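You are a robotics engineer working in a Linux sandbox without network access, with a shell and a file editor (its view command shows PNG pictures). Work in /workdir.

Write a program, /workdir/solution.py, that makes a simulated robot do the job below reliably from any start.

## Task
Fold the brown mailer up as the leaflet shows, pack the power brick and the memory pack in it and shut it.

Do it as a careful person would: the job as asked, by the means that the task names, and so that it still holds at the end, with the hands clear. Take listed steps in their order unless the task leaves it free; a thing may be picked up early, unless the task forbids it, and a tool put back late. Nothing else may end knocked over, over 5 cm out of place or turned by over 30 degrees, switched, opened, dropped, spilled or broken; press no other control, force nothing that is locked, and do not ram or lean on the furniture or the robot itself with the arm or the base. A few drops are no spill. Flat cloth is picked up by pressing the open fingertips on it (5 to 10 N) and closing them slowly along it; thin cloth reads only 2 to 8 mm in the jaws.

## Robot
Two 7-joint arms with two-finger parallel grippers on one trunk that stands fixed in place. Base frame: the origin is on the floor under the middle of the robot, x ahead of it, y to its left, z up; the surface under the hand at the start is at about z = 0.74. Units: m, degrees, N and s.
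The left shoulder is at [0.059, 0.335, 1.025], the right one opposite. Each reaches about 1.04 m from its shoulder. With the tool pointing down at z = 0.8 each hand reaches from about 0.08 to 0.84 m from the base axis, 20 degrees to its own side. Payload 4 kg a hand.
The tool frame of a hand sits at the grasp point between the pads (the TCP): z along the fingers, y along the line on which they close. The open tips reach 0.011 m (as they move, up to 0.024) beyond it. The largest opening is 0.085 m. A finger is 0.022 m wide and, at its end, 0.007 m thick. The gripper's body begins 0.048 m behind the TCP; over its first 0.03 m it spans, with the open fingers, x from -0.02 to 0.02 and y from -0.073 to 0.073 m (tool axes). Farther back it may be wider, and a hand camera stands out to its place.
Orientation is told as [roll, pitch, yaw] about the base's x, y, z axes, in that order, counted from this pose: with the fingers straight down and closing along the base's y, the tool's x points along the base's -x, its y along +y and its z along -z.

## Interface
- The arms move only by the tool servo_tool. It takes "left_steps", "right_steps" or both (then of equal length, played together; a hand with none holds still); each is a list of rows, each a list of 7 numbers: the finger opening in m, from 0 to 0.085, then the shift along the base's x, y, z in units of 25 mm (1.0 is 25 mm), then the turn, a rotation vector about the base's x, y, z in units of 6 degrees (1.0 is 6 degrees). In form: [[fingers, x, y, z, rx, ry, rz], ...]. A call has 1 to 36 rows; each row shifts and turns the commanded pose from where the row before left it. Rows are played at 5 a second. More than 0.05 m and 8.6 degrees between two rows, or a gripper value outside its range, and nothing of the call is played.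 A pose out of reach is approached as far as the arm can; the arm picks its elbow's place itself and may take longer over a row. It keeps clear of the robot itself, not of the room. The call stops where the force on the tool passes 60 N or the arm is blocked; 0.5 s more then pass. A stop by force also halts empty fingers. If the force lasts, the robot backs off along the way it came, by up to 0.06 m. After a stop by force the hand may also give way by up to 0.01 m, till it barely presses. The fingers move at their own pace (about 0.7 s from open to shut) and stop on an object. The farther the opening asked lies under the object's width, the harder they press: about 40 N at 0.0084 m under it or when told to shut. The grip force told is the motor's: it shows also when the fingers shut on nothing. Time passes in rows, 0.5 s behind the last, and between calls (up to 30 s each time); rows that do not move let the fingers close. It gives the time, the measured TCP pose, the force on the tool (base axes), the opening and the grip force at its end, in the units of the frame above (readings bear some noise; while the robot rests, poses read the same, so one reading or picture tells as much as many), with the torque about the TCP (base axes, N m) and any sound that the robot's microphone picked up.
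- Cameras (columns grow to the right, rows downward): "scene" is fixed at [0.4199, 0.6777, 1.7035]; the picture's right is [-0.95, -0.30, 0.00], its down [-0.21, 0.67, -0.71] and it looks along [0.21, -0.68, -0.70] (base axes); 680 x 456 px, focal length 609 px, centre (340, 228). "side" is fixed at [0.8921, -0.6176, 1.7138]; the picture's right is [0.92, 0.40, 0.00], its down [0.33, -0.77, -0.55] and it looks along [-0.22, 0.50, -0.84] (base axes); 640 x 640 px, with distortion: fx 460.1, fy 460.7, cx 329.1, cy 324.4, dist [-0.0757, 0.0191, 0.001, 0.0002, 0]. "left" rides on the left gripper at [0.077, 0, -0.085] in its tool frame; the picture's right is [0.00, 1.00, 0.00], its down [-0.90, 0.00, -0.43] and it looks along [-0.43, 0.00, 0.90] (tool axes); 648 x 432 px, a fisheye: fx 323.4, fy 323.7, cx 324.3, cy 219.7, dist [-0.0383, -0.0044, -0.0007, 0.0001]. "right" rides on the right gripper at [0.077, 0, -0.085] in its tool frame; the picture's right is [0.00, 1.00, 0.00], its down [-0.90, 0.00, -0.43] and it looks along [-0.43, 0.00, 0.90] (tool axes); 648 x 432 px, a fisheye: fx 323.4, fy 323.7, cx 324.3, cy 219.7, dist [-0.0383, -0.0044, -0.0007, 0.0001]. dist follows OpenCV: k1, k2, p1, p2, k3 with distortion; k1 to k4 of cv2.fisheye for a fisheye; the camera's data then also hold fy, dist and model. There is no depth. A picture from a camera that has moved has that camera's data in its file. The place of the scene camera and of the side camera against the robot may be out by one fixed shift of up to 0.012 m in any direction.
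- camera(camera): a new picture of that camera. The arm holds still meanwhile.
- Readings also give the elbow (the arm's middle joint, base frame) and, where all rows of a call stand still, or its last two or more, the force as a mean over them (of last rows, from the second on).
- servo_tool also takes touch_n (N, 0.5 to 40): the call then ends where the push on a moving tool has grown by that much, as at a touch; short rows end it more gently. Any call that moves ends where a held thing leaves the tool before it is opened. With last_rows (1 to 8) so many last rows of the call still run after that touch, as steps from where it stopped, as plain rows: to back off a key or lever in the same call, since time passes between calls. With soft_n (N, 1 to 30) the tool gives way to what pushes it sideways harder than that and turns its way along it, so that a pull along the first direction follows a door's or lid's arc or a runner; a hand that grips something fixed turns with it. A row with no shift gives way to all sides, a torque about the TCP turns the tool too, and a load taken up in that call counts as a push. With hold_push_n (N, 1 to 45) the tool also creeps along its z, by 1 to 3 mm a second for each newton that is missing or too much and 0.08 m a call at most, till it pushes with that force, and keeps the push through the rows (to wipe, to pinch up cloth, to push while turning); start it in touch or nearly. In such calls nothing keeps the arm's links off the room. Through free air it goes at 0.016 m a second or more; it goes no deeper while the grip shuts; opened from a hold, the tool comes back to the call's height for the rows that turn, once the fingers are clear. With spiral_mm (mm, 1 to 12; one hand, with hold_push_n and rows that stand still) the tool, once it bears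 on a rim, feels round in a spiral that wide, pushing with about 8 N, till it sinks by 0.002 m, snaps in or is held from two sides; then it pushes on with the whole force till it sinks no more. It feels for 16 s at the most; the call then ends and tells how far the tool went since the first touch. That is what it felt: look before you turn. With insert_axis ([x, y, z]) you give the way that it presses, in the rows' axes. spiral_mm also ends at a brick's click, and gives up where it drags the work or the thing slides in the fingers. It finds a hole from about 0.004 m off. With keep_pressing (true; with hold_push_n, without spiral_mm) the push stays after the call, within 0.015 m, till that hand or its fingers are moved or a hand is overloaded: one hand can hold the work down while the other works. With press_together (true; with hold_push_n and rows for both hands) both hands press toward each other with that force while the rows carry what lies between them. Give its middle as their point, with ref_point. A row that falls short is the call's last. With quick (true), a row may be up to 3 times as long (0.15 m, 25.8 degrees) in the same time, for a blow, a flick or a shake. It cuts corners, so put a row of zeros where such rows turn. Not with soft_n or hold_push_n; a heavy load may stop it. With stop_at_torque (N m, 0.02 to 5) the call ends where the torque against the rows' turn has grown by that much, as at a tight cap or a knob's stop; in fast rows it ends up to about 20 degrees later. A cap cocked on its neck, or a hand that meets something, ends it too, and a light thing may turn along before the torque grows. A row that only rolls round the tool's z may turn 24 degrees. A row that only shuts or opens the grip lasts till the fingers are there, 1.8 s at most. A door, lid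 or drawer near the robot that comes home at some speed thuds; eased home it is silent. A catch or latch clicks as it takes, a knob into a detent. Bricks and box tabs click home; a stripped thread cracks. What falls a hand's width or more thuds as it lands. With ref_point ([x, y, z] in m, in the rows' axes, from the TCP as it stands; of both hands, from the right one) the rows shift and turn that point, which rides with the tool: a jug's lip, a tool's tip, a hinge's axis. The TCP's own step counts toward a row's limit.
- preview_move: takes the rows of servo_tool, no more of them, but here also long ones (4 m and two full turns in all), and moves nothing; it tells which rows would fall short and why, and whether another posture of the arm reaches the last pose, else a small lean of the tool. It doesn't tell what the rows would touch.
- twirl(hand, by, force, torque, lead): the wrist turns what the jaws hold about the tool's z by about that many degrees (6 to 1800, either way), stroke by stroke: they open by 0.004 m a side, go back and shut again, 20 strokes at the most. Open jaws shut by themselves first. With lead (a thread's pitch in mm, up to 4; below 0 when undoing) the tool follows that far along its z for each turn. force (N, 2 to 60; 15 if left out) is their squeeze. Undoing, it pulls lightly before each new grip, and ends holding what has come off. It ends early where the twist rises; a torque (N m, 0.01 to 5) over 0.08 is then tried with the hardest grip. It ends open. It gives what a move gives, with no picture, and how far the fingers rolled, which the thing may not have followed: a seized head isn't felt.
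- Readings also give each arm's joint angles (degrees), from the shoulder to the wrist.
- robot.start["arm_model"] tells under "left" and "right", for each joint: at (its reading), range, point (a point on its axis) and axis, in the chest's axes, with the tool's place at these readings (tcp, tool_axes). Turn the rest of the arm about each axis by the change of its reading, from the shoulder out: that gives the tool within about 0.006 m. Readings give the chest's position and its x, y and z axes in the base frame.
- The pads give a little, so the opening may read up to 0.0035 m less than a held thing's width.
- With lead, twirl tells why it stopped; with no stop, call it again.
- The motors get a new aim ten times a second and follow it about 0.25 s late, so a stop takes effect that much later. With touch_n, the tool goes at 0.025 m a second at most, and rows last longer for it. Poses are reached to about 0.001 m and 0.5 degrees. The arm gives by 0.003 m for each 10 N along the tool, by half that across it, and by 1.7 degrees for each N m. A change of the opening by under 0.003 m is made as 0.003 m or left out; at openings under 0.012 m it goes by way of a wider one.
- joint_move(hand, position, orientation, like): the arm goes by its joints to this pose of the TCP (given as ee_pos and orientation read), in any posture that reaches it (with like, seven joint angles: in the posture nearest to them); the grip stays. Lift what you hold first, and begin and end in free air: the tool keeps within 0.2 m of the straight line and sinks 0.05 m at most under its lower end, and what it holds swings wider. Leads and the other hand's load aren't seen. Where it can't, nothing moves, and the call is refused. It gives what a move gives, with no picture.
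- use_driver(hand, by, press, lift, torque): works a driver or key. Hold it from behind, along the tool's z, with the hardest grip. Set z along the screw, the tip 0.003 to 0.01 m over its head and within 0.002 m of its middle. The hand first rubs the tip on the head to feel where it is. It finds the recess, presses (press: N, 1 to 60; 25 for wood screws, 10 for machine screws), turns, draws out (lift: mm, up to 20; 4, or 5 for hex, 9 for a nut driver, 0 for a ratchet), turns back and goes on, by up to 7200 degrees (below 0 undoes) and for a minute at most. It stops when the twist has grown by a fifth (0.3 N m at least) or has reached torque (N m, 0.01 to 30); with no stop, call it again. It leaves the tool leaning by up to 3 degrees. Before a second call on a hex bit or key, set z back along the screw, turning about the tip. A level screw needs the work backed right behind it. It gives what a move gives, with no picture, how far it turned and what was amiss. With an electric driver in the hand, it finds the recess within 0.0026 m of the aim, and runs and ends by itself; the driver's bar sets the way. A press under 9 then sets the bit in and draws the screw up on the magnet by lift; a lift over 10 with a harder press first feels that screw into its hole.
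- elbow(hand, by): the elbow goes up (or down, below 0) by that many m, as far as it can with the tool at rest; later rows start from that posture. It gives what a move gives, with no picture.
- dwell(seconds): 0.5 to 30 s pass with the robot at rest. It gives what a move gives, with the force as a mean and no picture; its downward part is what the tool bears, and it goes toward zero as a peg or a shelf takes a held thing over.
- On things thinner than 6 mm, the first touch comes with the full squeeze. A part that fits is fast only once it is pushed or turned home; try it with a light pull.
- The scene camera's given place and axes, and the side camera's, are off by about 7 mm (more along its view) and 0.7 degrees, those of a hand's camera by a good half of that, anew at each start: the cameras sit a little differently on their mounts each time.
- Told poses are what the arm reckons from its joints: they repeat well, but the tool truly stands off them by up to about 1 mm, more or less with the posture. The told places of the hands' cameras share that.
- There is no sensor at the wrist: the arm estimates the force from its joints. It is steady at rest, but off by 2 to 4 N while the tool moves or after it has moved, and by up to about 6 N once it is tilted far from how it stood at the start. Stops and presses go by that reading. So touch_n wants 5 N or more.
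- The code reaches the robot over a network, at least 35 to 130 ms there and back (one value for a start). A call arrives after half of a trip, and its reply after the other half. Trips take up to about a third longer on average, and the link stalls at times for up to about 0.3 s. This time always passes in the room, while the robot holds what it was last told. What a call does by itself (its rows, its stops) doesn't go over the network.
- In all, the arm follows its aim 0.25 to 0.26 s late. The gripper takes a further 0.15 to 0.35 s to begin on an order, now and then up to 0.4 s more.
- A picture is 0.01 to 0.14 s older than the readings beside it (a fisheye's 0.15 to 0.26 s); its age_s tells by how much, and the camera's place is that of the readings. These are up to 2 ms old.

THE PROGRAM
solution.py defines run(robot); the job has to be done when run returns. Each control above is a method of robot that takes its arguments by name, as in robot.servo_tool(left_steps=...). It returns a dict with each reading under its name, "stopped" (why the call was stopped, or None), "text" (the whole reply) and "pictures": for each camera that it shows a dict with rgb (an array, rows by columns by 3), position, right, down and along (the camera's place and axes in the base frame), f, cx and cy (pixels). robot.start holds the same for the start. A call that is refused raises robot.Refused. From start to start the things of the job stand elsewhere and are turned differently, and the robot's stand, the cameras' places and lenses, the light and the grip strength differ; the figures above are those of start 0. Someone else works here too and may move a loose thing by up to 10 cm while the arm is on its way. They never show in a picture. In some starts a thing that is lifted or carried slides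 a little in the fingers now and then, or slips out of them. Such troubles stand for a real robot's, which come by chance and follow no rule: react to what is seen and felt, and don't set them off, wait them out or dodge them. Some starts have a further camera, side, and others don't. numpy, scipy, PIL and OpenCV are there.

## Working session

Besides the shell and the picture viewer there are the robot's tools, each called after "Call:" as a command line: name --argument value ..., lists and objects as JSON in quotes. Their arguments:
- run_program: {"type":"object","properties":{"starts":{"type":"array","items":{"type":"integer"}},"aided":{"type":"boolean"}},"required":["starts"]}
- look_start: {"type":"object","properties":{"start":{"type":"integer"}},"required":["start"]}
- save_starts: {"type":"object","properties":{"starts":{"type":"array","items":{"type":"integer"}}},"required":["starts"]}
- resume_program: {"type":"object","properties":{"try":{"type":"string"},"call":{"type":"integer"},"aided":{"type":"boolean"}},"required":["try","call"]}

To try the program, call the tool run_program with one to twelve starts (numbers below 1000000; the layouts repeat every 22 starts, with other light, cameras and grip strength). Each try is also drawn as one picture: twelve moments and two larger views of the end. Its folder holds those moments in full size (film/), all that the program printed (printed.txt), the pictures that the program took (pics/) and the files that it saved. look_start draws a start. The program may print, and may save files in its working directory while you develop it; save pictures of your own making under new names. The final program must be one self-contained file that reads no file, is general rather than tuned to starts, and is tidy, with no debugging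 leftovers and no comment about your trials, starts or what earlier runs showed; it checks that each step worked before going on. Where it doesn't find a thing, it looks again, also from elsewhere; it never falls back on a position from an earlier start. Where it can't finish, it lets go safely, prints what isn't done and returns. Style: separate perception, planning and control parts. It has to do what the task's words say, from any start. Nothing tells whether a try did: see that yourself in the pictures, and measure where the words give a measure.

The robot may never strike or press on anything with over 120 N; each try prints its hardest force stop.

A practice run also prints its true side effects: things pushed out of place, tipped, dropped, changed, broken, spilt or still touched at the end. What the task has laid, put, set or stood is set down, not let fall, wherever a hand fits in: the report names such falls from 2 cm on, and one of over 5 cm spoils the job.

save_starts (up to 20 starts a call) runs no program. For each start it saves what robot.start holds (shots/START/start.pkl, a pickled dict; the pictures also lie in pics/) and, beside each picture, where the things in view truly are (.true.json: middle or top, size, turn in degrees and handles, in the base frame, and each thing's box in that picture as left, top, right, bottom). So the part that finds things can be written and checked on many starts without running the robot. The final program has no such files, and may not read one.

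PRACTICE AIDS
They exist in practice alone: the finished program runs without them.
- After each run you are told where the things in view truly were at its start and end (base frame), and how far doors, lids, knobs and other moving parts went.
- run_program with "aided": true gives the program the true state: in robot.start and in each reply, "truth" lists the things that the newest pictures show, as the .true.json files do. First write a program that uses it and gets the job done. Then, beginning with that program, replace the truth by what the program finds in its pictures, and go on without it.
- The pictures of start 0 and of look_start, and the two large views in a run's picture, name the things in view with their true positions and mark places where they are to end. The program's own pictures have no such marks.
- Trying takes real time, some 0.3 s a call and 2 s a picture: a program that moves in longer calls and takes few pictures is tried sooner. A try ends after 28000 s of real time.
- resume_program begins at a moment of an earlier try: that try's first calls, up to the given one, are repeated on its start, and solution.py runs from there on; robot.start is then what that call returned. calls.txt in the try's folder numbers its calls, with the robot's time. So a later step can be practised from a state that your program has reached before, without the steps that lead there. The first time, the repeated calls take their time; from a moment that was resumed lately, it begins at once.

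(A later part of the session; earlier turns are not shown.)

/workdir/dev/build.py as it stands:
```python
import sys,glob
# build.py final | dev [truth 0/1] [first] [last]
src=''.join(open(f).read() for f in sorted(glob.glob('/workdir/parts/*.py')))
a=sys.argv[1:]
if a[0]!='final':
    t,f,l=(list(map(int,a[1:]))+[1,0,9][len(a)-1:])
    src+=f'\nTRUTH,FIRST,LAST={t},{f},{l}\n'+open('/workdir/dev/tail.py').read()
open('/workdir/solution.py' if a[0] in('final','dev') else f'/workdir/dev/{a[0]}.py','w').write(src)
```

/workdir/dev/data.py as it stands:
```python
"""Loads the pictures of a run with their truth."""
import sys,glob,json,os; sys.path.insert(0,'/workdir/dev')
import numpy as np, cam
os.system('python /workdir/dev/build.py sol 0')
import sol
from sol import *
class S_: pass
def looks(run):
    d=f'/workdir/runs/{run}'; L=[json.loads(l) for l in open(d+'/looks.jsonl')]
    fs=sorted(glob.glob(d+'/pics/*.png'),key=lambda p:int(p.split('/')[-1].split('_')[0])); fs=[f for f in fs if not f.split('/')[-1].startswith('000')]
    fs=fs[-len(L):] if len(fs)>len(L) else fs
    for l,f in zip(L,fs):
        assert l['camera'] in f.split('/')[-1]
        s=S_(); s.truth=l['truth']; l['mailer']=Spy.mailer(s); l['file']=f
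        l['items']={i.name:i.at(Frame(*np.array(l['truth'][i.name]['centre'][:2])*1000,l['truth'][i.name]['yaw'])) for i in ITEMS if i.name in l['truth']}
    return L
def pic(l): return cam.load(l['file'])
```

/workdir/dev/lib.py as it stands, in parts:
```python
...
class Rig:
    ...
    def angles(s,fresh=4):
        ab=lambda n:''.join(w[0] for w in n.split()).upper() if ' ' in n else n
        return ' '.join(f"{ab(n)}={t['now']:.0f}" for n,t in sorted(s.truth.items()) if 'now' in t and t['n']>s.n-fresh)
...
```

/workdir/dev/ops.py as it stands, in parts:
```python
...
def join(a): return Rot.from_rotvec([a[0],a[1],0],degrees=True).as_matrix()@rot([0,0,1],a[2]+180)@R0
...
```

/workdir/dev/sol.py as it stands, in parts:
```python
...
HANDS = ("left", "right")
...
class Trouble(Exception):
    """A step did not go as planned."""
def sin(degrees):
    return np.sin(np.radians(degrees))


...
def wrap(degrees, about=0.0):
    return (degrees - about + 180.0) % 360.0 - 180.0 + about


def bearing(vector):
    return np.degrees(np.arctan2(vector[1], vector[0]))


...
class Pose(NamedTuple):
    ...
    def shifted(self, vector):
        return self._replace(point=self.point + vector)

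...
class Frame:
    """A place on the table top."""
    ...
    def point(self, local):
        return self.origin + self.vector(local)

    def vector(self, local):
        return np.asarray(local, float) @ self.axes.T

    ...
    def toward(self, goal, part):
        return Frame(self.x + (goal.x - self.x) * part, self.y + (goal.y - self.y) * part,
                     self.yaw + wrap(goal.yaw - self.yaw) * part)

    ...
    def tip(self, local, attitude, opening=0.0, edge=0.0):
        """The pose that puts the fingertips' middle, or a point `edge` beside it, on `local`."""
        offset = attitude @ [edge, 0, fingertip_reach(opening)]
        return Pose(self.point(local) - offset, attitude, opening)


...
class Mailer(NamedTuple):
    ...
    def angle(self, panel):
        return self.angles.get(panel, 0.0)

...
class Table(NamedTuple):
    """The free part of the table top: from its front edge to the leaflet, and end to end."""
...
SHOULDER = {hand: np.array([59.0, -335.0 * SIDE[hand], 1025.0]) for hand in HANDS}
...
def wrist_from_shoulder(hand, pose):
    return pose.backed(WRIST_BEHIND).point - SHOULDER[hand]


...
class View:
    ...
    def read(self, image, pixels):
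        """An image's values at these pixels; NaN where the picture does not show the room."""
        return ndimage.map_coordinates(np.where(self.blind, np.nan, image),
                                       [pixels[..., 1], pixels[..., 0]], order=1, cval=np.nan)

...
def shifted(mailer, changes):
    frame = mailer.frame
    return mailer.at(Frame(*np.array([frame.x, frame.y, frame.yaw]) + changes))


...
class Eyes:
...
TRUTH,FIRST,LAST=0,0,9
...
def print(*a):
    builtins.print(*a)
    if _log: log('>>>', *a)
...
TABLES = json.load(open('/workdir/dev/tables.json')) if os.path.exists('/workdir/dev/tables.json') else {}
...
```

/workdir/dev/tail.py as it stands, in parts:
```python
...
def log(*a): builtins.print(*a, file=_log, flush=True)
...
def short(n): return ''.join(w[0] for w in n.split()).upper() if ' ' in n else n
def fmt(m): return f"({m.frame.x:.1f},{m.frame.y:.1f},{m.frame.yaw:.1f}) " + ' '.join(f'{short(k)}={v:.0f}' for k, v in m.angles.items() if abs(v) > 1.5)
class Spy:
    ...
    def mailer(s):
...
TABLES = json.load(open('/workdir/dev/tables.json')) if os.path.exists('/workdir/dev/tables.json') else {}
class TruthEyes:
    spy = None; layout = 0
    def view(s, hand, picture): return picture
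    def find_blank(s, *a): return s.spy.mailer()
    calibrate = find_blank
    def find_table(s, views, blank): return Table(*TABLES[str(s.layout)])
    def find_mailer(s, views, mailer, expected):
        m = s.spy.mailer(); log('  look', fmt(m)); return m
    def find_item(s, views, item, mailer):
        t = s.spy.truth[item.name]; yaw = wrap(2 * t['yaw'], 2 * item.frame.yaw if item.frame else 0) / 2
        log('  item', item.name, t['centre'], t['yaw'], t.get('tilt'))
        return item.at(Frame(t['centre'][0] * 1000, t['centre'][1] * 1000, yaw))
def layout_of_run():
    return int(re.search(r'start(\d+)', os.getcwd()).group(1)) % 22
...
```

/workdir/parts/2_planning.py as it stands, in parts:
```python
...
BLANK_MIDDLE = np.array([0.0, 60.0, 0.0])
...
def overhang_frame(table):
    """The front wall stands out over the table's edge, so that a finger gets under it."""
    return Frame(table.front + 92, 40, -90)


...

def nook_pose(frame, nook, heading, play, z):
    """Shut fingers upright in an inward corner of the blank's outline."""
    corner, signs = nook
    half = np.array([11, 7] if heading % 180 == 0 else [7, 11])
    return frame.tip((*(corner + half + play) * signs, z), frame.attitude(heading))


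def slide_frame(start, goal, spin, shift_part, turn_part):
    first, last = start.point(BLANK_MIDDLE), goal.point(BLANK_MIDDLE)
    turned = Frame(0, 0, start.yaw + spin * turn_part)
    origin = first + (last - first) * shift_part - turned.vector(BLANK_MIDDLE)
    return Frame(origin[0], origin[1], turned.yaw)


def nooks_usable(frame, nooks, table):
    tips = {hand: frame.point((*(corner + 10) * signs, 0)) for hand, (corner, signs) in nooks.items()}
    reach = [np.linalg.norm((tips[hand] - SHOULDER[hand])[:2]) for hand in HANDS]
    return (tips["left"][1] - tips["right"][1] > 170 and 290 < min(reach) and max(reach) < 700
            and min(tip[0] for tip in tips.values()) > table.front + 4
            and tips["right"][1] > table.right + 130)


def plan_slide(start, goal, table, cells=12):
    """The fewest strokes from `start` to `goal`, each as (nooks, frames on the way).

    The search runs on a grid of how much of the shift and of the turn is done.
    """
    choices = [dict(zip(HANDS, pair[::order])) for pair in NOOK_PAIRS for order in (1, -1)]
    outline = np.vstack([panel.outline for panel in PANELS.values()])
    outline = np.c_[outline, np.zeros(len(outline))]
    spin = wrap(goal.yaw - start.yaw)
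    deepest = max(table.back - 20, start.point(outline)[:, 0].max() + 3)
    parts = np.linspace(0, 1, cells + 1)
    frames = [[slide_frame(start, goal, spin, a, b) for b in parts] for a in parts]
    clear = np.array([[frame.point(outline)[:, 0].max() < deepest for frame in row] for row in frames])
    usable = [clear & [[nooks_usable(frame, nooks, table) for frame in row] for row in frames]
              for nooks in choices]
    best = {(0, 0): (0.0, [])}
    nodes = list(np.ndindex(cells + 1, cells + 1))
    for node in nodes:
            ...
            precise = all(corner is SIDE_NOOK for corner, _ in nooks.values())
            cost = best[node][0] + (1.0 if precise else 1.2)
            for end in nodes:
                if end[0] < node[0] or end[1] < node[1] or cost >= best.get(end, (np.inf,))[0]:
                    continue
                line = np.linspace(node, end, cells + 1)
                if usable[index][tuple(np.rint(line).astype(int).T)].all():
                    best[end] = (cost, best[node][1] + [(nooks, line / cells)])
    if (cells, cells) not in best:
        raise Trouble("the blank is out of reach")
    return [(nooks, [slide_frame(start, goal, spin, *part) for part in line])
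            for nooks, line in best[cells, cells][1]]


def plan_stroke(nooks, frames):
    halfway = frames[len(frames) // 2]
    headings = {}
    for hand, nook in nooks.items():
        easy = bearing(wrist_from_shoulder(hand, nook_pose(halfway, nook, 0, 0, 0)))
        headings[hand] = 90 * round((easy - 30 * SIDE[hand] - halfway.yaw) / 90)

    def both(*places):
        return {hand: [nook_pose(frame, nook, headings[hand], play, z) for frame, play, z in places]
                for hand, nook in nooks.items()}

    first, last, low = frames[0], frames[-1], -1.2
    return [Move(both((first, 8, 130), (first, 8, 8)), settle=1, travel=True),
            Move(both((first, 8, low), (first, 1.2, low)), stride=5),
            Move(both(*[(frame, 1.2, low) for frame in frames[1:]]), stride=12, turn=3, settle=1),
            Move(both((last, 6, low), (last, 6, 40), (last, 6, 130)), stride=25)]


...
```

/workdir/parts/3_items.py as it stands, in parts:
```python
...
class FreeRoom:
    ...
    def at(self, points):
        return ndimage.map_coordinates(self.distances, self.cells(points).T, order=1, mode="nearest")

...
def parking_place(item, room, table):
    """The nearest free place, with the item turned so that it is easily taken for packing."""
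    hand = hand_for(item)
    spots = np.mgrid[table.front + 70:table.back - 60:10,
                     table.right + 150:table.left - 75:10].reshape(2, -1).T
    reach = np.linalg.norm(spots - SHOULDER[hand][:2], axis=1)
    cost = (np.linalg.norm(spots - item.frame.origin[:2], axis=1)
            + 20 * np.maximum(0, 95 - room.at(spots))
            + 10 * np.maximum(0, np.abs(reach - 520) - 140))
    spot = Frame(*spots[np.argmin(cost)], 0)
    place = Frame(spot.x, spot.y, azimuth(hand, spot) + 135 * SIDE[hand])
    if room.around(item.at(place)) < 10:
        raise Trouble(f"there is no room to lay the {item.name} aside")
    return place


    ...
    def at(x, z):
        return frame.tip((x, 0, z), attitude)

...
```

View /workdir/view/a.png

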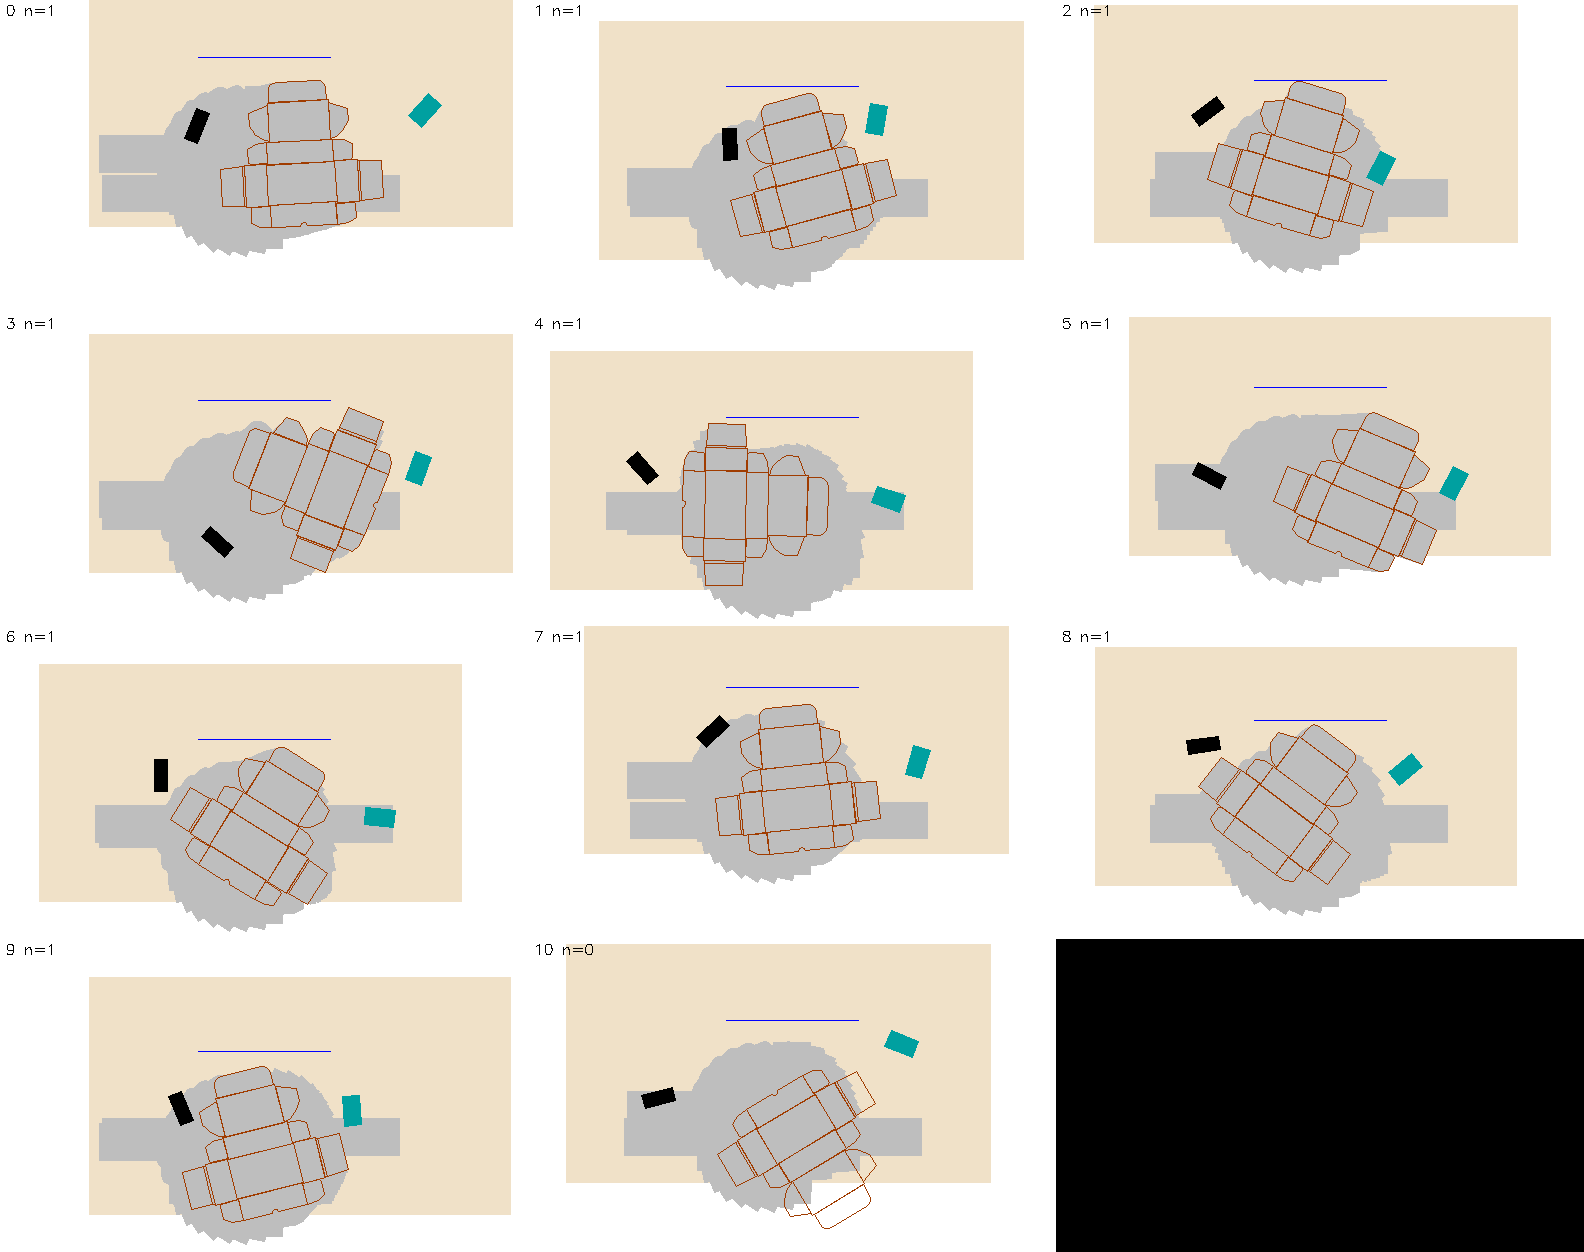

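```bash
cd /workdir; python - <<'E'
s=open('parts/2_planning.py').read()
old=s[s.index("def slide_frame("):s.index("def nooks_usable(")]
new='''def slide_frame(start, goal, detour, shift_part, turn_part):
    """Part of the way, with the blank's middle bowed away from the robot by up to `detour`."""
    first, last = start.point(BLANK_MIDDLE), goal.point(BLANK_MIDDLE)
    turned = Frame(0, 0, start.toward(goal, turn_part).yaw)
    x, y, _ = first + (last - first) * shift_part - turned.vector(BLANK_MIDDLE)
    return Frame(x + detour * sin(180 * shift_part), y, turned.yaw)


'''
s=s.replace(old,new)
s=s.replace('''def plan_slide(start, goal, table, cells=12):
    """The fewest strokes from `start` to `goal`, each as (nooks, frames on the way).
''','''def plan_slide(start, goal, table):
    for detour in (0, 35, 70, 110):
        strokes = fewest_strokes(start, goal, detour, table)
        if strokes:
            return strokes
    raise Trouble("the blank is out of reach")


def fewest_strokes(start, goal, detour, table, cells=12):
    """The strokes from `start` to `goal`, each as (nooks, frames on the way); None if none do.
''')
s=s.replace("    spin = wrap(goal.yaw - start.yaw)\n","").replace("slide_frame(start, goal, spin,","slide_frame(start, goal, detour,")
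s=s.replace('''    if (cells, cells) not in best:
        raise Trouble("the blank is out of reach")
''','''    if (cells, cells) not in best:
        return None
''')
open('parts/2_planning.py','w').write(s)
s=open('parts/3_items.py').read()
s=s.replace("+ 20 * np.maximum(0, 95 - room.at(spots))\n            + 10 * np.maximum(0, np.abs(reach - 520) - 140))","+ 40 * np.maximum(0, 80 - room.at(spots))\n            + 3 * np.maximum(0, np.abs(reach - 520) - 140))")
open('parts/3_items.py','w').write(s)
E
cat > /tmp/t2.py <<'E'
import sys; sys.path.insert(0,'/workdir/dev')
from plot import *
from builtins import print
import time
t=Table(*TABLES['10'])
for f in (314,364,414,464):
  t=Table(f,f+490,-600,600); o=''
  for yaw in range(-180,180,30):
    F=Frame(0,0,yaw); c=np.array([f+150,-60,0])-F.vector(BLANK_MIDDLE); F=Frame(c[0],c[1],yaw); t0=time.time()
    r=[fewest_strokes(F,overhang_frame(t),d,t) for d in (0,35,70,110)]; o+=f' {yaw}:'+''.join(str(len(x)) if x else '-' for x in r)
  print(f,o,round(time.time()-t0,1))
E
python /tmp/t2.py;  (python dev/dry.py 7 > /tmp/d1.txt &  python dev/dry.py 10 > /tmp/d2.txt; wait); cat /tmp/d1.txt /tmp/d2.txt
```

```text
314  -180:111- -150:112- -120:11-- -90:11-- -60:11-- -30:112- 0:111- 30:222- 60:222- 90:2223 120:222- 150:222- 0.6
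364  -180:222- -150:112- -120:11-- -90:11-- -60:11-- -30:112- 0:111- 30:222- 60:222- 90:233- 120:332- 150:332- 0.6
414  -180:---- -150:112- -120:11-- -90:11-- -60:11-- -30:112- 0:222- 30:---- 60:---- 90:---- 120:---- 150:---- 0.4
464  -180:---- -150:112- -120:11-- -90:11-- -60:11-- -30:112- 0:---- 30:---- 60:---- 90:---- 120:---- 150:---- 0.4
7 777s Jl | Jr | parking brick→821,354 | stroke | front_wall | Jr | carry | Jr | back_wall | carry | ears right | Jr | ears left | outer_wall right | Jr | outer_wall left | Jl | Jr | inner_wall right | Jr | inner_wall left | Jl | packing memory | nudge | packing brick | wing right | wing left | flap | lid | Jr
     ('plan_front_wall ', 'hands') 25 knuck-1/link1 row0/9 [-32  30  29] [ 28 -49  45]
     ('plan_ears right', 'hands') 30 bbox/cam row0/12 [-62  -5  29] [72 27 49]
     ('plan_ears left', 'right', 'card') 8 link1 right front ear row15/16
     ('plan_ears left', 'hands') 31 cam/bbox row0/12 [-72  27  49] [62 -5 29]
     ('plan_inner_wall left', 'right', 'card') 6 knuck-1 flap row12/16
     ('after plan_inner_wall left', 'right', 'card') 6 knuck-1 flap row0/18
10 62s Jl | Jr | TROUBLE the blank is out of reach
```

```bash
cd /workdir; sed -i 's/tips\["left"\]\[1\] - tips\["right"\]\[1\] > 170 and 290 < min(reach) and max(reach) < 700/tips["left"][1] - tips["right"][1] > 80 and 290 < min(reach) and max(reach) < 725/' parts/2_planning.py; python /tmp/t2.py; python dev/dry.py 10
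```

```text
314  -180:111- -150:112- -120:11-- -90:11-- -60:11-- -30:112- 0:111- 30:222- 60:222- 90:2223 120:222- 150:222- 0.6
364  -180:111- -150:112- -120:11-- -90:11-- -60:11-- -30:112- 0:111- 30:222- 60:222- 90:2223 120:222- 150:222- 0.6
414  -180:222- -150:112- -120:11-- -90:11-- -60:11-- -30:112- 0:222- 30:322- 60:322- 90:-45- 120:323- 150:323- 0.5
464  -180:---- -150:112- -120:11-- -90:11-- -60:11-- -30:112- 0:---- 30:---- 60:---- 90:---- 120:---- 150:---- 0.4
10 852s Jl | Jr | parking brick→663,589 | stroke | stroke | stroke(-1857) | Jl | stroke | Jl | front_wall | Jr | carry | Jr | back_wall | carry | Jr | ears right | Jr | ears left | outer_wall right | Jr | outer_wall left | Jr | inner_wall right | Jr | inner_wall left | Jl | drawing_near memory | packing memory | nudge | packing brick | wing right | wing left | flap | lid | Jr
     ('plan_stroke ', 'left', 'arm') -13.0 err 13 margin 5(j4) q6 56 post 0.21 arm 0.40 y 0.33 [ 24 84 88 20 -86 95
     ('plan_front_wall ', 'hands') 25 knuck-1/link1 row0/9 [-32  30  29] [ 28 -49  45]
     ('plan_ears right', 'hands') 30 bbox/cam row0/12 [-62  -5  29] [72 27 49]
     ('plan_ears left', 'right', 'card') 8 link1 right front ear row15/16
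     ('plan_ears left', 'hands') 31 cam/bbox row0/12 [-72  27  49] [62 -5 29]
     ('plan_inner_wall left', 'right', 'card') 6 knuck-1 flap row12/16
     ('after plan_inner_wall left', 'right', 'card') 6 knuck-1 flap row0/18
```

```bash
cd /workdir; python - <<'E'
s=open('parts/2_planning.py').read()
old=s[s.index("def nook_pose("):s.index("def slide_frame(")]
new='''def nook_pose(hand, frame, nook, heading=0, play=0, z=0):
    """Shut fingers in an inward corner of the blank's outline; far out, they lean over it."""
    corner, signs = nook
    place, inward = (*(corner + play) * signs, z), -np.array([*signs, 0])
    reach = np.linalg.norm((frame.point(place) - SHOULDER[hand])[:2])
    attitude = frame.attitude(heading, np.interp(reach, (630, 760), (0, 26)), bearing(inward))
    to_corner = np.sign(frame.vector(inward) @ attitude) * (11, 7, 0)
    return frame.tip(place, attitude).shifted(-attitude @ to_corner)


'''
s=s.replace(old,new)
old=s[s.index("def nooks_usable("):s.index("def plan_slide(")]
new='''def nooks_usable(frame, nooks, table):
    poses = [nook_pose(hand, frame, nooks[hand]) for hand in HANDS]
    left, right = (pose.point for pose in poses)
    reach = [np.linalg.norm(wrist_from_shoulder(*pair)) for pair in zip(HANDS, poses)]
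    return (left[1] - right[1] > 100 and 290 < min(reach) and max(reach) < 695
            and min(left[0], right[0]) > table.front + 4 and right[1] > table.right + 130)


'''
s=s.replace(old,new)
s=s.replace("nook_pose(halfway, nook, 0, 0, 0)","nook_pose(hand, halfway, nook)")
s=s.replace("""        return {hand: [nook_pose(frame, nook, headings[hand], play, z) for frame, play, z in places]
                for hand, nook in nooks.items()}""","""        return {hand: [nook_pose(hand, frame, nook, headings[hand], play, z)
                       for frame, play, z in places] for hand, nook in nooks.items()}""")
open('parts/2_planning.py','w').write(s)
E
python /tmp/t2.py; python dev/dry.py 10
```

```text
314  -180:111- -150:112- -120:11-- -90:11-- -60:11-- -30:112- 0:111- 30:222- 60:222- 90:2223 120:222- 150:222- 1.5
364  -180:111- -150:112- -120:11-- -90:11-- -60:11-- -30:112- 0:111- 30:222- 60:222- 90:2233 120:222- 150:222- 2.0
414  -180:222- -150:112- -120:11-- -90:11-- -60:11-- -30:112- 0:112- 30:222- 60:222- 90:333- 120:322- 150:322- 1.5
464  -180:---- -150:112- -120:11-- -90:11-- -60:11-- -30:112- 0:222- 30:334- 60:334- 90:---- 120:334- 150:33-- 1.8
10 843s Jl | Jr | parking brick→663,589 | stroke | stroke | stroke | stroke | front_wall | Jr | carry | Jr | back_wall | carry | Jr | ears right | Jr | ears left | outer_wall right | Jr | outer_wall left | Jr | inner_wall right | Jr | inner_wall left | Jl | drawing_near memory | packing memory | nudge | packing brick | wing right | wing left | flap | lid | Jr
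     ('plan_front_wall ', 'hands') 25 knuck-1/link1 row0/9 [-32  30  29] [ 28 -49  45]
     ('plan_ears right', 'hands') 30 bbox/cam row0/12 [-62  -5  29] [72 27 49]
     ('plan_ears left', 'right', 'card') 8 link1 right front ear row15/16
     ('plan_ears left', 'hands') 31 cam/bbox row0/12 [-72  27  49] [62 -5 29]
     ('plan_inner_wall left', 'right', 'card') 6 knuck-1 flap row12/16
     ('after plan_inner_wall left', 'right', 'card') 6 knuck-1 flap row0/18
```

```bash
cd /workdir; python - <<'E'
s=open('dev/tail.py').read()
old=s[s.index("class TruthEyes:"):s.index("def layout_of_run")]
new='''def err(a, b, k=1): return f'[{a.x - b.x:+.1f} {a.y - b.y:+.1f} {wrap(k * (a.yaw - b.yaw)) / k:+.1f}]'
class TruthEyes(Eyes):
    """TRUTH 1: the truth steers, 2: only compared."""
    spy = None; layout = 0
    def calibrate(s, views, blank):
        m = Eyes.calibrate(s, views, blank); t = s.spy.mailer(); log('  calibrated', err(m.frame, t.frame), json.dumps({h: np.round(v, 3).tolist() for h, v in s.mounts.items()})); return t if TRUTH == 1 else m
    def find_table(s, views, blank):
        t = Eyes.find_table(s, views, blank) if views else Table(*TABLES[str(s.layout)]); log('  table', np.round(t, 1).tolist()); return t
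    def find_mailer(s, views, mailer, expected):
        t = s.spy.mailer()
        if _log:
            with open('finds.jsonl', 'a') as o: o.write(json.dumps({'n': s.spy.n, 'views': len(views), 'frame': [mailer.frame.x, mailer.frame.y, mailer.frame.yaw], 'angles': mailer.angles, 'expected': expected, 'mounts': {h: v.tolist() for h, v in s.mounts.items()}}) + '\\n')
        if TRUTH == 1: log('  look', fmt(t)); return t
        m = Eyes.find_mailer(s, views, mailer, expected)
        log('  look', fmt(t), 'ERR', err(m.frame, t.frame), ' '.join(f'{short(k)}{m.angle(k) - v:+.0f}' for k, v in t.angles.items() if abs(m.angle(k) - v) > 2.5)); return m
    def find_item(s, views, item, mailer):
        seen = Eyes.find_item(s, views, item, mailer) if views else None
        t = s.spy.truth.get(item.name)
        if t is None: log('  item', item.name, 'no truth', seen and (seen.frame.x, seen.frame.y)); return seen
        true = item.at(Frame(t['centre'][0] * 1000, t['centre'][1] * 1000, wrap(2 * t['yaw'], 2 * item.frame.yaw if item.frame else 0) / 2))
        log('  item', item.name, t['centre'], t['yaw'], t.get('tilt') or '', 'ERR', seen and err(seen.frame, true.frame, 2), np.round(getattr(s, 'score', 0), 2), 'narrow' if seen and seen.width < 30 else '')
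        return true if TRUTH == 1 else seen
'''
s=s.replace(old,new)
open('dev/tail.py','w').write(s)
E
python dev/build.py dev 1 0 9; python -c "import solution"
```

```text
(no output)
```

Call:
run_program --starts '[0,4,10,6]' --aided true

```text
start 0: the program ran to its end; ended at 690 s after 298 calls; force stops 2, the hardest at 61 N; side effects: none; picture: runs/051_start0/film.png
truly, at the start (base frame, m): brown mailer middle [0.594, -0.115, 0.741], turned -87.0 degrees; power brick middle [0.768, 0.203, 0.752], turned 158.0 degrees; brown mailer inside top [0.598, -0.114, 0.743], turned -87.0 degrees; memory pack middle [0.815, -0.488, 0.749], turned 138.0 degrees; brown mailer right inner wall middle [0.604, -0.326, 0.741], turned to 0.0 degrees (shut 90.0, open 0.0); brown mailer right wall top middle [0.602, -0.289, 0.741], turned to 0.0 degrees (shut 90.0, open 0.0); brown mailer right front ear middle [0.506, -0.246, 0.741], turned to -0.0 degrees (shut 90.0, open 0.0); brown mailer right outer wall middle [0.6, -0.252, 0.741], turned to 0.0 degrees (shut 90.0, open 0.0); brown mailer right back ear middle [0.694, -0.238, 0.741], turned to 0.0 degrees (shut 90.0, open 0.0); brown mailer front wall middle [0.499, -0.119, 0.741], turned to 0.0 degrees (shut 90.0, open 0.0); brown mailer right lid wing middle [0.789, -0.223, 0.741], turned to 0.0 degrees (shut 90.0, open 0.0)
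truly, at the end (base frame, m): brown mailer middle [0.568, 0.042, 0.741], turned -89.0 degrees; power brick middle [0.824, 0.358, 0.752], turned -133.0 degrees; brown mailer inside top [0.572, 0.042, 0.743], turned -89.0 degrees; memory pack middle [0.815, -0.488, 0.749], turned 138.0 degrees; brown mailer right inner wall middle [0.57, -0.085, 0.825], turned to 9.9 degrees (shut 90.0, open 0.0); brown mailer right lid wing middle [0.664, -0.074, 0.866], turned to -1.3 degrees (shut 90.0, open 0.0); brown mailer left inner wall middle [0.564, 0.229, 0.81], turned to 1.1 degrees (shut 90.0, open 0.0); brown mailer right wall top middle [0.57, -0.106, 0.794], turned to 68.6 degrees (shut 90.0, open 0.0); brown mailer left lid wing middle [0.66, 0.161, 0.866], turned to -0.9 degrees (shut 90.0, open 0.0); brown mailer tuck flap middle [0.685, 0.044, 0.953], turned to 1.1 degrees (shut 90.0, open 0.0); brown mailer left wall top middle [0.565, 0.201, 0.786], turned to 1.1 degrees (shut 90.0, open 0.0); brown mailer right front ear middle [0.529, -0.062, 0.779], turned to 82.4 degrees (shut 90.0, open 0.0); brown mailer right outer wall middle [0.57, -0.085, 0.766], turned to 46.8 degrees (shut 90.0, open 0.0); brown mailer right back ear middle [0.612, -0.06, 0.78], turned to 83.7 degrees (shut 90.0, open 0.0); brown mailer lid middle [0.661, 0.044, 0.865], turned to -1.2 degrees (shut 90.0, open 0.0); brown mailer left front ear middle [0.525, 0.143, 0.779], turned to 85.7 degrees (shut 90.0, open 0.0)
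truly, parts that move: brown mailer right inner wall turns from 90 (shut) to 0 (open) degrees: 0 at the start, 0 to 111.1 on the way, 9.9 at the end; brown mailer right wall top turns from 90 (shut) to 0 (open) degrees: 0 at the start, 0 to 106.8 on the way, 68.6 at the end; brown mailer right front ear turns from 90 (shut) to 0 (open) degrees: -0 at the start, -1.4 to 147.8 on the way, 82.4 at the end; brown mailer right outer wall turns from 90 (shut) to 0 (open) degrees: 0 at the start, 0 to 95.8 on the way, 46.8 at the end; brown mailer right back ear turns from 90 (shut) to 0 (open) degrees: 0 at the start, -1.1 to 147.2 on the way, 83.7 at the end; brown mailer front wall turns from 90 (shut) to 0 (open) degrees: 0 at the start, 0 to 135 on the way, 78.8 at the end; brown mailer right lid wing turns from 90 (shut) to 0 (open) degrees: 0 at the start, -2.2 to 0.1 on the way, -1.3 at the end; brown mailer left inner wall turns from 90 (shut) to 0 (open) degrees: 0 at the start, 0 to 6.1 on the way, 1.1 at the end
Trying again: stopped in row 15 (right hand): the force on the tool passed its limit at 61 N (the readings are from after the stop); the commanded pose is now the measured one
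Trying again: stopped in row 14 (right hand): the force on the tool passed its limit at 61 N (the readings are from after the stop); the commanded pose is now the measured one

start 4: the program ran to its end; ended at 320 s after 131 calls; force stops 0; side effects: none; picture: runs/051_start4/film.png
truly, at the start (base frame, m): brown mailer middle [0.569, 0.202, 0.741], turned 179.0 degrees; power brick middle [0.679, 0.453, 0.752], turned 41.0 degrees; brown mailer inside top [0.569, 0.198, 0.743], turned 179.0 degrees; memory pack middle [0.586, -0.292, 0.749], turned 71.0 degrees; brown mailer tuck flap middle [0.563, -0.078, 0.741], turned to -0.0 degrees (shut 90.0, open 0.0); brown mailer lid middle [0.565, 0.013, 0.741], turned to -0.0 degrees (shut 90.0, open 0.0); brown mailer front wall middle [0.571, 0.297, 0.741], turned to 0.0 degrees (shut 90.0, open 0.0); brown mailer right lid wing middle [0.448, 0.014, 0.741], turned to 0.0 degrees (shut 90.0, open 0.0); brown mailer right front ear middle [0.443, 0.299, 0.741], turned to -0.0 degrees (shut 90.0, open 0.0); brown mailer left lid wing middle [0.682, 0.01, 0.741], turned to 0.0 degrees (shut 90.0, open 0.0); brown mailer back wall middle [0.567, 0.106, 0.741], turned to -0.0 degrees (shut 90.0, open 0.0); brown mailer right outer wall middle [0.432, 0.205, 0.741], turned to 0.0 degrees (shut 90.0, open 0.0); brown mailer right back ear middle [0.44, 0.111, 0.741], turned to 0.0 degrees (shut 90.0, open 0.0); brown mailer right wall top middle [0.394, 0.206, 0.741], turned to 0.0 degrees (shut 90.0, open 0.0); brown mailer left front ear middle [0.698, 0.293, 0.741], turned to -0.0 degrees (shut 90.0, open 0.0); brown mailer right inner wall middle [0.357, 0.206, 0.741], turned to 0.0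 degrees (shut 90.0, open 0.0)
truly, at the end (base frame, m): brown mailer middle [0.55, 0.113, 0.741], turned -90.0 degrees; power brick middle [0.679, 0.453, 0.752], turned 41.0 degrees; brown mailer inside top [0.554, 0.113, 0.743], turned -90.0 degrees; memory pack middle [0.694, -0.287, 0.749], turned 139.0 degrees; brown mailer right wall top middle [0.549, -0.062, 0.742], turned to 0.0 degrees (shut 90.0, open 0.0); brown mailer right outer wall middle [0.549, -0.024, 0.742], turned to 0.0 degrees (shut 90.0, open 0.0); brown mailer right back ear middle [0.599, 0.011, 0.782], turned to 85.4 degrees (shut 90.0, open 0.0); brown mailer left outer wall middle [0.55, 0.251, 0.742], turned to 0.1 degrees (shut 90.0, open 0.0); brown mailer right inner wall middle [0.549, -0.099, 0.742], turned to 0.0 degrees (shut 90.0, open 0.0); brown mailer front wall middle [0.481, 0.113, 0.774], turned to 77.5 degrees (shut 90.0, open 0.0); brown mailer left front ear middle [0.481, 0.241, 0.773], turned to -0.8 degrees (shut 90.0, open 0.0); brown mailer right front ear middle [0.481, -0.014, 0.773], turned to -0.8 degrees (shut 90.0, open 0.0); brown mailer back wall middle [0.625, 0.113, 0.773], turned to 66.8 degrees (shut 90.0, open 0.0); brown mailer left back ear middle [0.625, 0.24, 0.771], turned to -1.0 degrees (shut 90.0, open 0.0); brown mailer left wall top middle [0.55, 0.288, 0.742], turned to 0.9 degrees (shut 90.0, open 0.0); brown mailer right lid wing middle [0.661, -0.005, 0.86], turned to 0.2 degrees (shut 90.0, open 0.0)
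truly, parts that move: brown mailer tuck flap turns from 90 (shut) to 0 (open) degrees: -0 at the start, -0 to 2.3 on the way, 1.4 at the end; brown mailer lid turns from 90 (shut) to 0 (open) degrees: -0 at the start, -0 to 13.6 on the way, 0.7 at the end; brown mailer front wall turns from 90 (shut) to 0 (open) degrees: 0 at the start, 0 to 134.6 on the way, 77.5 at the end; brown mailer right lid wing turns from 90 (shut) to 0 (open) degrees: 0 at the start, 0 to 0.3 on the way, 0.2 at the end; brown mailer right front ear turns from 90 (shut) to 0 (open) degrees: -0 at the start, -0.8 to -0 on the way, -0.8 at the end; brown mailer left lid wing turns from 90 (shut) to 0 (open) degrees: 0 at the start, 0 to 1.8 on the way, 1.1 at the end; brown mailer back wall turns from 90 (shut) to 0 (open) degrees: -0 at the start, -0 to 137 on the way, 66.8 at the end; brown mailer right outer wall turns from 90 (shut) to 0 (open) degrees: 0 at the start, 0 to 0.3 on the way, 0 at the end
Trying again: stopped in row 3 (right hand): the arm was blocked (upper arm on something outside); the commanded pose is now the measured one

start 10: the program ran to its end; ended at 429 s after 189 calls; force stops 0; side effects: mailer is still touched; picture: runs/051_start10/film.png
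truly, at the start (base frame, m): brown mailer middle [0.574, -0.013, 0.741], turned 121.0 degrees; power brick middle [0.668, 0.404, 0.752], turned -75.0 degrees; brown mailer inside top [0.571, -0.015, 0.743], turned 121.0 degrees; memory pack middle [0.831, -0.333, 0.749], turned 69.0 degrees; brown mailer left lid wing middle [0.472, -0.212, 0.741], turned to 0.0 degrees (shut 90.0, open 0.0); brown mailer left back ear middle [0.559, -0.171, 0.741], turned to 0.0 degrees (shut 90.0, open 0.0); brown mailer right inner wall middle [0.465, 0.168, 0.741], turned to 0.0 degrees (shut 90.0, open 0.0); brown mailer left inner wall middle [0.683, -0.194, 0.741], turned to 0.0 degrees (shut 90.0, open 0.0); brown mailer left wall top middle [0.664, -0.163, 0.741], turned to 0.0 degrees (shut 90.0, open 0.0); brown mailer left outer wall middle [0.645, -0.131, 0.741], turned to -0.0 degrees (shut 90.0, open 0.0); brown mailer right wall top middle [0.484, 0.137, 0.741], turned to 0.0 degrees (shut 90.0, open 0.0); brown mailer right outer wall middle [0.503, 0.105, 0.741], turned to 0.0 degrees (shut 90.0, open 0.0); brown mailer right front ear middle [0.589, 0.145, 0.741], turned to -0.0 degrees (shut 90.0, open 0.0); brown mailer lid middle [0.412, -0.111, 0.741], turned to -0.0 degrees (shut 90.0, open 0.0); brown mailer back wall middle [0.492, -0.063, 0.741], turned to -0.0 degrees (shut 90.0, open 0.0); brown mailer tuck flap middle [0.335, -0.158, 0.741], turned to -0.0 degrees (shut 90.0, open 0.0)
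truly, at the end (base frame, m): brown mailer middle [0.55, 0.058, 0.741], turned -90.0 degrees; power brick middle [0.663, 0.588, 0.752], turned -112.0 degrees; brown mailer inside top [0.554, 0.058, 0.743], turned -90.0 degrees; memory pack middle [0.831, -0.333, 0.749], turned 69.0 degrees; brown mailer left outer wall middle [0.55, 0.196, 0.742], turned to 0.1 degrees (shut 90.0, open 0.0); brown mailer front wall middle [0.481, 0.058, 0.774], turned to 77.8 degrees (shut 90.0, open 0.0); brown mailer right wall top middle [0.549, -0.117, 0.742], turned to 0.0 degrees (shut 90.0, open 0.0); brown mailer right inner wall middle [0.549, -0.153, 0.742], turned to -0.0 degrees (shut 90.0, open 0.0); brown mailer left front ear middle [0.481, 0.186, 0.773], turned to -0.9 degrees (shut 90.0, open 0.0); brown mailer back wall middle [0.623, 0.058, 0.773], turned to 69.3 degrees (shut 90.0, open 0.0); brown mailer right outer wall middle [0.549, -0.079, 0.742], turned to 0.0 degrees (shut 90.0, open 0.0); brown mailer right back ear middle [0.597, -0.044, 0.782], turned to 85.1 degrees (shut 90.0, open 0.0); brown mailer left back ear middle [0.623, 0.185, 0.772], turned to -1.0 degrees (shut 90.0, open 0.0); brown mailer left wall top middle [0.55, 0.233, 0.742], turned to 0.8 degrees (shut 90.0, open 0.0); brown mailer right lid wing middle [0.655, -0.06, 0.862], turned to 0.1 degrees (shut 90.0, open 0.0); brown mailer right front ear middle [0.48, -0.069, 0.773], turned to -0.8 degrees (shut 90.0, open 0.0)
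truly, parts that move: brown mailer left lid wing turns from 90 (shut) to 0 (open) degrees: 0 at the start, 0 to 1.8 on the way, 1.1 at the end; brown mailer left back ear turns from 90 (shut) to 0 (open) degrees: 0 at the start, -3.8 to 0.1 on the way, -1 at the end; brown mailer right inner wall turns from 90 (shut) to 0 (open) degrees: 0 at the start, 0 to 0 on the way, -0 at the end; brown mailer left inner wall turns from 90 (shut) to 0 (open) degrees: 0 at the start, 0 to 0 on the way, -0 at the end; brown mailer left wall top turns from 90 (shut) to 0 (open) degrees: 0 at the start, 0 to 0.8 on the way, 0.8 at the end; brown mailer left outer wall turns from 90 (shut) to 0 (open) degrees: -0 at the start, -0.1 to 0.1 on the way, 0.1 at the end; brown mailer right wall top turns from 90 (shut) to 0 (open) degrees: 0 at the start, 0 to 0.1 on the way, 0 at the end; brown mailer right outer wall turns from 90 (shut) to 0 (open) degrees: 0 at the start, 0 to 0.1 on the way, 0 at the end
Trying again: it found no way there; nothing moved
Trying again: stopped in row 3 (right hand): the arm was blocked; the commanded pose is now the measured one

start 6: the program ran to its end; ended at 551 s after 252 calls; force stops 0; side effects: none; picture: runs/051_start6/film.png
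truly, at the start (base frame, m): brown mailer middle [0.483, 0.045, 0.741], turned -122.0 degrees; power brick middle [0.698, 0.312, 0.752], turned 180.0 degrees; brown mailer inside top [0.486, 0.043, 0.743], turned -122.0 degrees; memory pack middle [0.569, -0.351, 0.749], turned 84.0 degrees; brown mailer right inner wall middle [0.371, -0.135, 0.741], turned to 0.0 degrees (shut 90.0, open 0.0); brown mailer right wall top middle [0.39, -0.104, 0.741], turned to 0.0 degrees (shut 90.0, open 0.0); brown mailer right back ear middle [0.495, -0.113, 0.741], turned to 0.0 degrees (shut 90.0, open 0.0); brown mailer right outer wall middle [0.41, -0.072, 0.741], turned to 0.0 degrees (shut 90.0, open 0.0); brown mailer right lid wing middle [0.582, -0.155, 0.741], turned to 0.0 degrees (shut 90.0, open 0.0); brown mailer right front ear middle [0.335, -0.014, 0.741], turned to -0.0 degrees (shut 90.0, open 0.0); brown mailer back wall middle [0.564, -0.006, 0.741], turned to -0.0 degrees (shut 90.0, open 0.0); brown mailer lid middle [0.644, -0.055, 0.741], turned to -0.0 degrees (shut 90.0, open 0.0); brown mailer front wall middle [0.402, 0.095, 0.741], turned to 0.0 degrees (shut 90.0, open 0.0); brown mailer tuck flap middle [0.72, -0.103, 0.741], turned to -0.0 degrees (shut 90.0, open 0.0)
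truly, at the end (base frame, m): brown mailer middle [0.55, 0.067, 0.741], turned -88.0 degrees; power brick middle [0.714, 0.331, 0.752], turned 45.0 degrees; brown mailer inside top [0.554, 0.067, 0.743], turned -88.0 degrees; memory pack middle [0.696, -0.349, 0.749], turned 134.0 degrees; brown mailer front wall middle [0.475, 0.064, 0.773], turned to 67.2 degrees (shut 90.0, open 0.0); brown mailer left front ear middle [0.497, 0.167, 0.782], turned to 85.8 degrees (shut 90.0, open 0.0); brown mailer right front ear middle [0.505, -0.038, 0.782], turned to 84.6 degrees (shut 90.0, open 0.0); brown mailer left back ear middle [0.594, 0.168, 0.782], turned to 91.4 degrees (shut 90.0, open 0.0); brown mailer lid middle [0.659, 0.071, 0.86], turned to 0.2 degrees (shut 90.0, open 0.0); brown mailer back wall middle [0.624, 0.07, 0.773], turned to 67.9 degrees (shut 90.0, open 0.0); brown mailer left outer wall middle [0.544, 0.204, 0.742], turned to 0.4 degrees (shut 90.0, open 0.0); brown mailer right back ear middle [0.603, -0.034, 0.782], turned to 84.3 degrees (shut 90.0, open 0.0); brown mailer left lid wing middle [0.654, 0.189, 0.861], turned to 1.0 degrees (shut 90.0, open 0.0); brown mailer right outer wall middle [0.556, -0.071, 0.742], turned to 0.3 degrees (shut 90.0, open 0.0); brown mailer right inner wall middle [0.559, -0.145, 0.742], turned to -0.3 degrees (shut 90.0, open 0.0); brown mailer left wall top middle [0.542, 0.242, 0.742], turned to 1.1 degrees (shut 90.0, open 0.0)
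truly, parts that move: brown mailer right inner wall turns from 90 (shut) to 0 (open) degrees: 0 at the start, -0.3 to 0 on the way, -0.3 at the end; brown mailer right wall top turns from 90 (shut) to 0 (open) degrees: 0 at the start, -0.3 to 0 on the way, -0.3 at the end; brown mailer right back ear turns from 90 (shut) to 0 (open) degrees: 0 at the start, -1.1 to 147.1 on the way, 84.3 at the end; brown mailer right outer wall turns from 90 (shut) to 0 (open) degrees: 0 at the start, 0 to 0.3 on the way, 0.3 at the end; brown mailer right lid wing turns from 90 (shut) to 0 (open) degrees: 0 at the start, 0 to 0.1 on the way, 0 at the end; brown mailer right front ear turns from 90 (shut) to 0 (open) degrees: -0 at the start, -1.8 to 147.1 on the way, 84.6 at the end; brown mailer back wall turns from 90 (shut) to 0 (open) degrees: -0 at the start, -0 to 137 on the way, 67.9 at the end; brown mailer lid turns from 90 (shut) to 0 (open) degrees: -0 at the start, -0 to 13.6 on the way, 0.2 at the end
Trying again: it found no way there; nothing moved
Trying again: stopped in row 16 (right hand): the arm was blocked (upper arm on something outside); the commanded pose is now the measured one
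```

```bash
cd /workdir; for k in 4 6 10; do echo "--- $k"; grep -v '^\[' runs/051_start$k/log.txt | cut -c1-230 | grep -v "^  *File\|^    [a-z]" | tail -42; done
```

```text
--- 4
  look (549.0,112.8,-90.0) front=78 back=71
== plan_ears {'hand': 'right'} {'left': (None, 100), 'right': ([48, 12, 25, 100, 5, 48, -28], 24)}
   ! hardest press of base, trunk or arm so far: 49 N
   ! hardest press of base, trunk or arm so far: 49 N
   ! hardest press of base, trunk or arm so far: 49 N
   ! hardest press of base, trunk or arm so far: 49 N
   ! hardest press of base, trunk or arm so far: 49 N
  look (549.4,112.4,-90.3) front=78 back=71
   ! hardest press of base, trunk or arm so far: 49 N
   ! hardest press of base, trunk or arm so far: 49 N
   ! hardest press of base, trunk or arm so far: 49 N
   ! hardest press of base, trunk or arm so far: 49 N
   ! the right upper arm leant on something, up to 25 N
   ! hardest press of base, trunk or arm so far: 49 N
   ! stops so far: 1
   ! stopped in row 3 (right hand): the arm was blocked (upper arm on something outside); the commanded pose is now the measured one
>>> Trying again: stopped in row 3 (right hand): the arm was blocked (upper arm on something outside); the commanded pose is now the measured one
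   ! hardest press of base, trunk or arm so far: 49 N
   ! stops so far: 1
   ! the right upper arm leant on something, up to 46 N
   ! hardest press of base, trunk or arm so far: 49 N
   ! stops so far: 2
   ! stopped in row 3 (right hand): the arm was blocked (upper arm on something outside); the commanded pose is now the measured one
Traceback (most recent call last):
<run_path>.Trouble: stopped in row 3 (right hand): the arm was blocked (upper arm on something outside); the commanded pose is now the measured one

During handling of the above exception, another exception occurred:

Traceback (most recent call last):
<run_path>.Trouble: stopped in row 3 (right hand): the arm was blocked (upper arm on something outside); the commanded pose is now the measured one

##### FAILED real 392s
--- 6
   ! the right upper arm leant on something, up to 25 N
   ! the right upper arm leant on something, up to 35 N
  look (550.5,64.8,-90.0) front=73 back=67 RFE=85 RBE=84
== plan_ears {'hand': 'left'} {'left': (None, 48), 'right': (None, 100)}
  look (551.6,65.4,-89.5) front=73 back=67 RFE=85 RBE=84
  look (548.8,65.9,-88.0) front=74 back=68 LFE=86 LBE=92 RFE=85 RBE=84
##### rolling the side walls over the ears real 619s
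== plan_outer_wall {'hand': 'right'} {'left': (None, 67), 'right': ([45, 13, 26, 99, 2, 48, -23], 45)}
   ! the right upper arm leant on something, up to 72 N
   ! hardest press of base, trunk or arm so far: 71 N
   ! stops so far: 1
   ! stopped in row 16 (right hand): the arm was blocked (upper arm on something outside); the commanded pose is now the measured one
>>> Trying again: stopped in row 16 (right hand): the arm was blocked (upper arm on something outside); the commanded pose is now the measured one
   ! hardest press of base, trunk or arm so far: 71 N
   ! stops so far: 1
   ! hardest press of base, trunk or arm so far: 71 N
   ! stops so far: 1
   ! hardest press of base, trunk or arm so far: 71 N
   ! stops so far: 1
   ! the right upper arm leant on something, up to 64 N
   ! hardest press of base, trunk or arm so far: 71 N
   ! stops so far: 2
   ! stopped in row 5 (right hand): the arm was blocked (upper arm on something outside); the commanded pose is now the measured one
Traceback (most recent call last):
<run_path>.Trouble: stopped in row 16 (right hand): the arm was blocked (upper arm on something outside); the commanded pose is now the measured one

During handling of the above exception, another exception occurred:

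Traceback (most recent call last):
<run_path>.Trouble: stopped in row 5 (right hand): the arm was blocked (upper arm on something outside); the commanded pose is now the measured one

##### FAILED real 640s
--- 10
== plan_front_wall {} {'left': (None, 100), 'right': ([-28, 52, -102, 98, 72, 90, -75], 53)}
  look (504.8,40.2,-91.2) 
  look (505.7,39.7,-91.0) front=78
##### raising the back wall real 344s
== plan_carry {'goal': (593, 0, 0)} {'left': (None, 100), 'right': ([1, 14, -26, 98, 21, 50, -36], 53)}
  look (594.1,0.3,0.1) front=78
== plan_back_wall {} {'left': (None, 83), 'right': (None, 41)}
  look (593.6,-1.3,0.4) front=78 back=76
##### folding the ears in real 451s
== plan_carry {'goal': (550, 58, -90)} {'left': (None, 100), 'right': ([-17, 26, -64, 95, 44, 61, -59], 48)}
  look (549.0,58.1,-90.0) front=78 back=72
== plan_ears {'hand': 'right'} {'left': (None, 99), 'right': ([46, 11, 25, 102, 5, 48, -25], 45)}
  look (549.4,58.0,-90.2) front=78 back=72
   ! the right upper arm leant on something, up to 23 N
   ! stops so far: 1
   ! stopped in row 3 (right hand): the arm was blocked; the commanded pose is now the measured one
>>> Trying again: stopped in row 3 (right hand): the arm was blocked; the commanded pose is now the measured one
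   ! the right upper arm leant on something, up to 6 N
   ! stops so far: 1
   ! the right upper arm leant on something, up to 54 N
   ! hardest press of base, trunk or arm so far: 41 N
   ! stops so far: 2
   ! stopped in row 3 (right hand): the arm was blocked; the commanded pose is now the measured one
Traceback (most recent call last):
<run_path>.Trouble: stopped in row 3 (right hand): the arm was blocked; the commanded pose is now the measured one

During handling of the above exception, another exception occurred:

Traceback (most recent call last):
<run_path>.Trouble: stopped in row 3 (right hand): the arm was blocked; the commanded pose is now the measured one

##### FAILED real 527s
```

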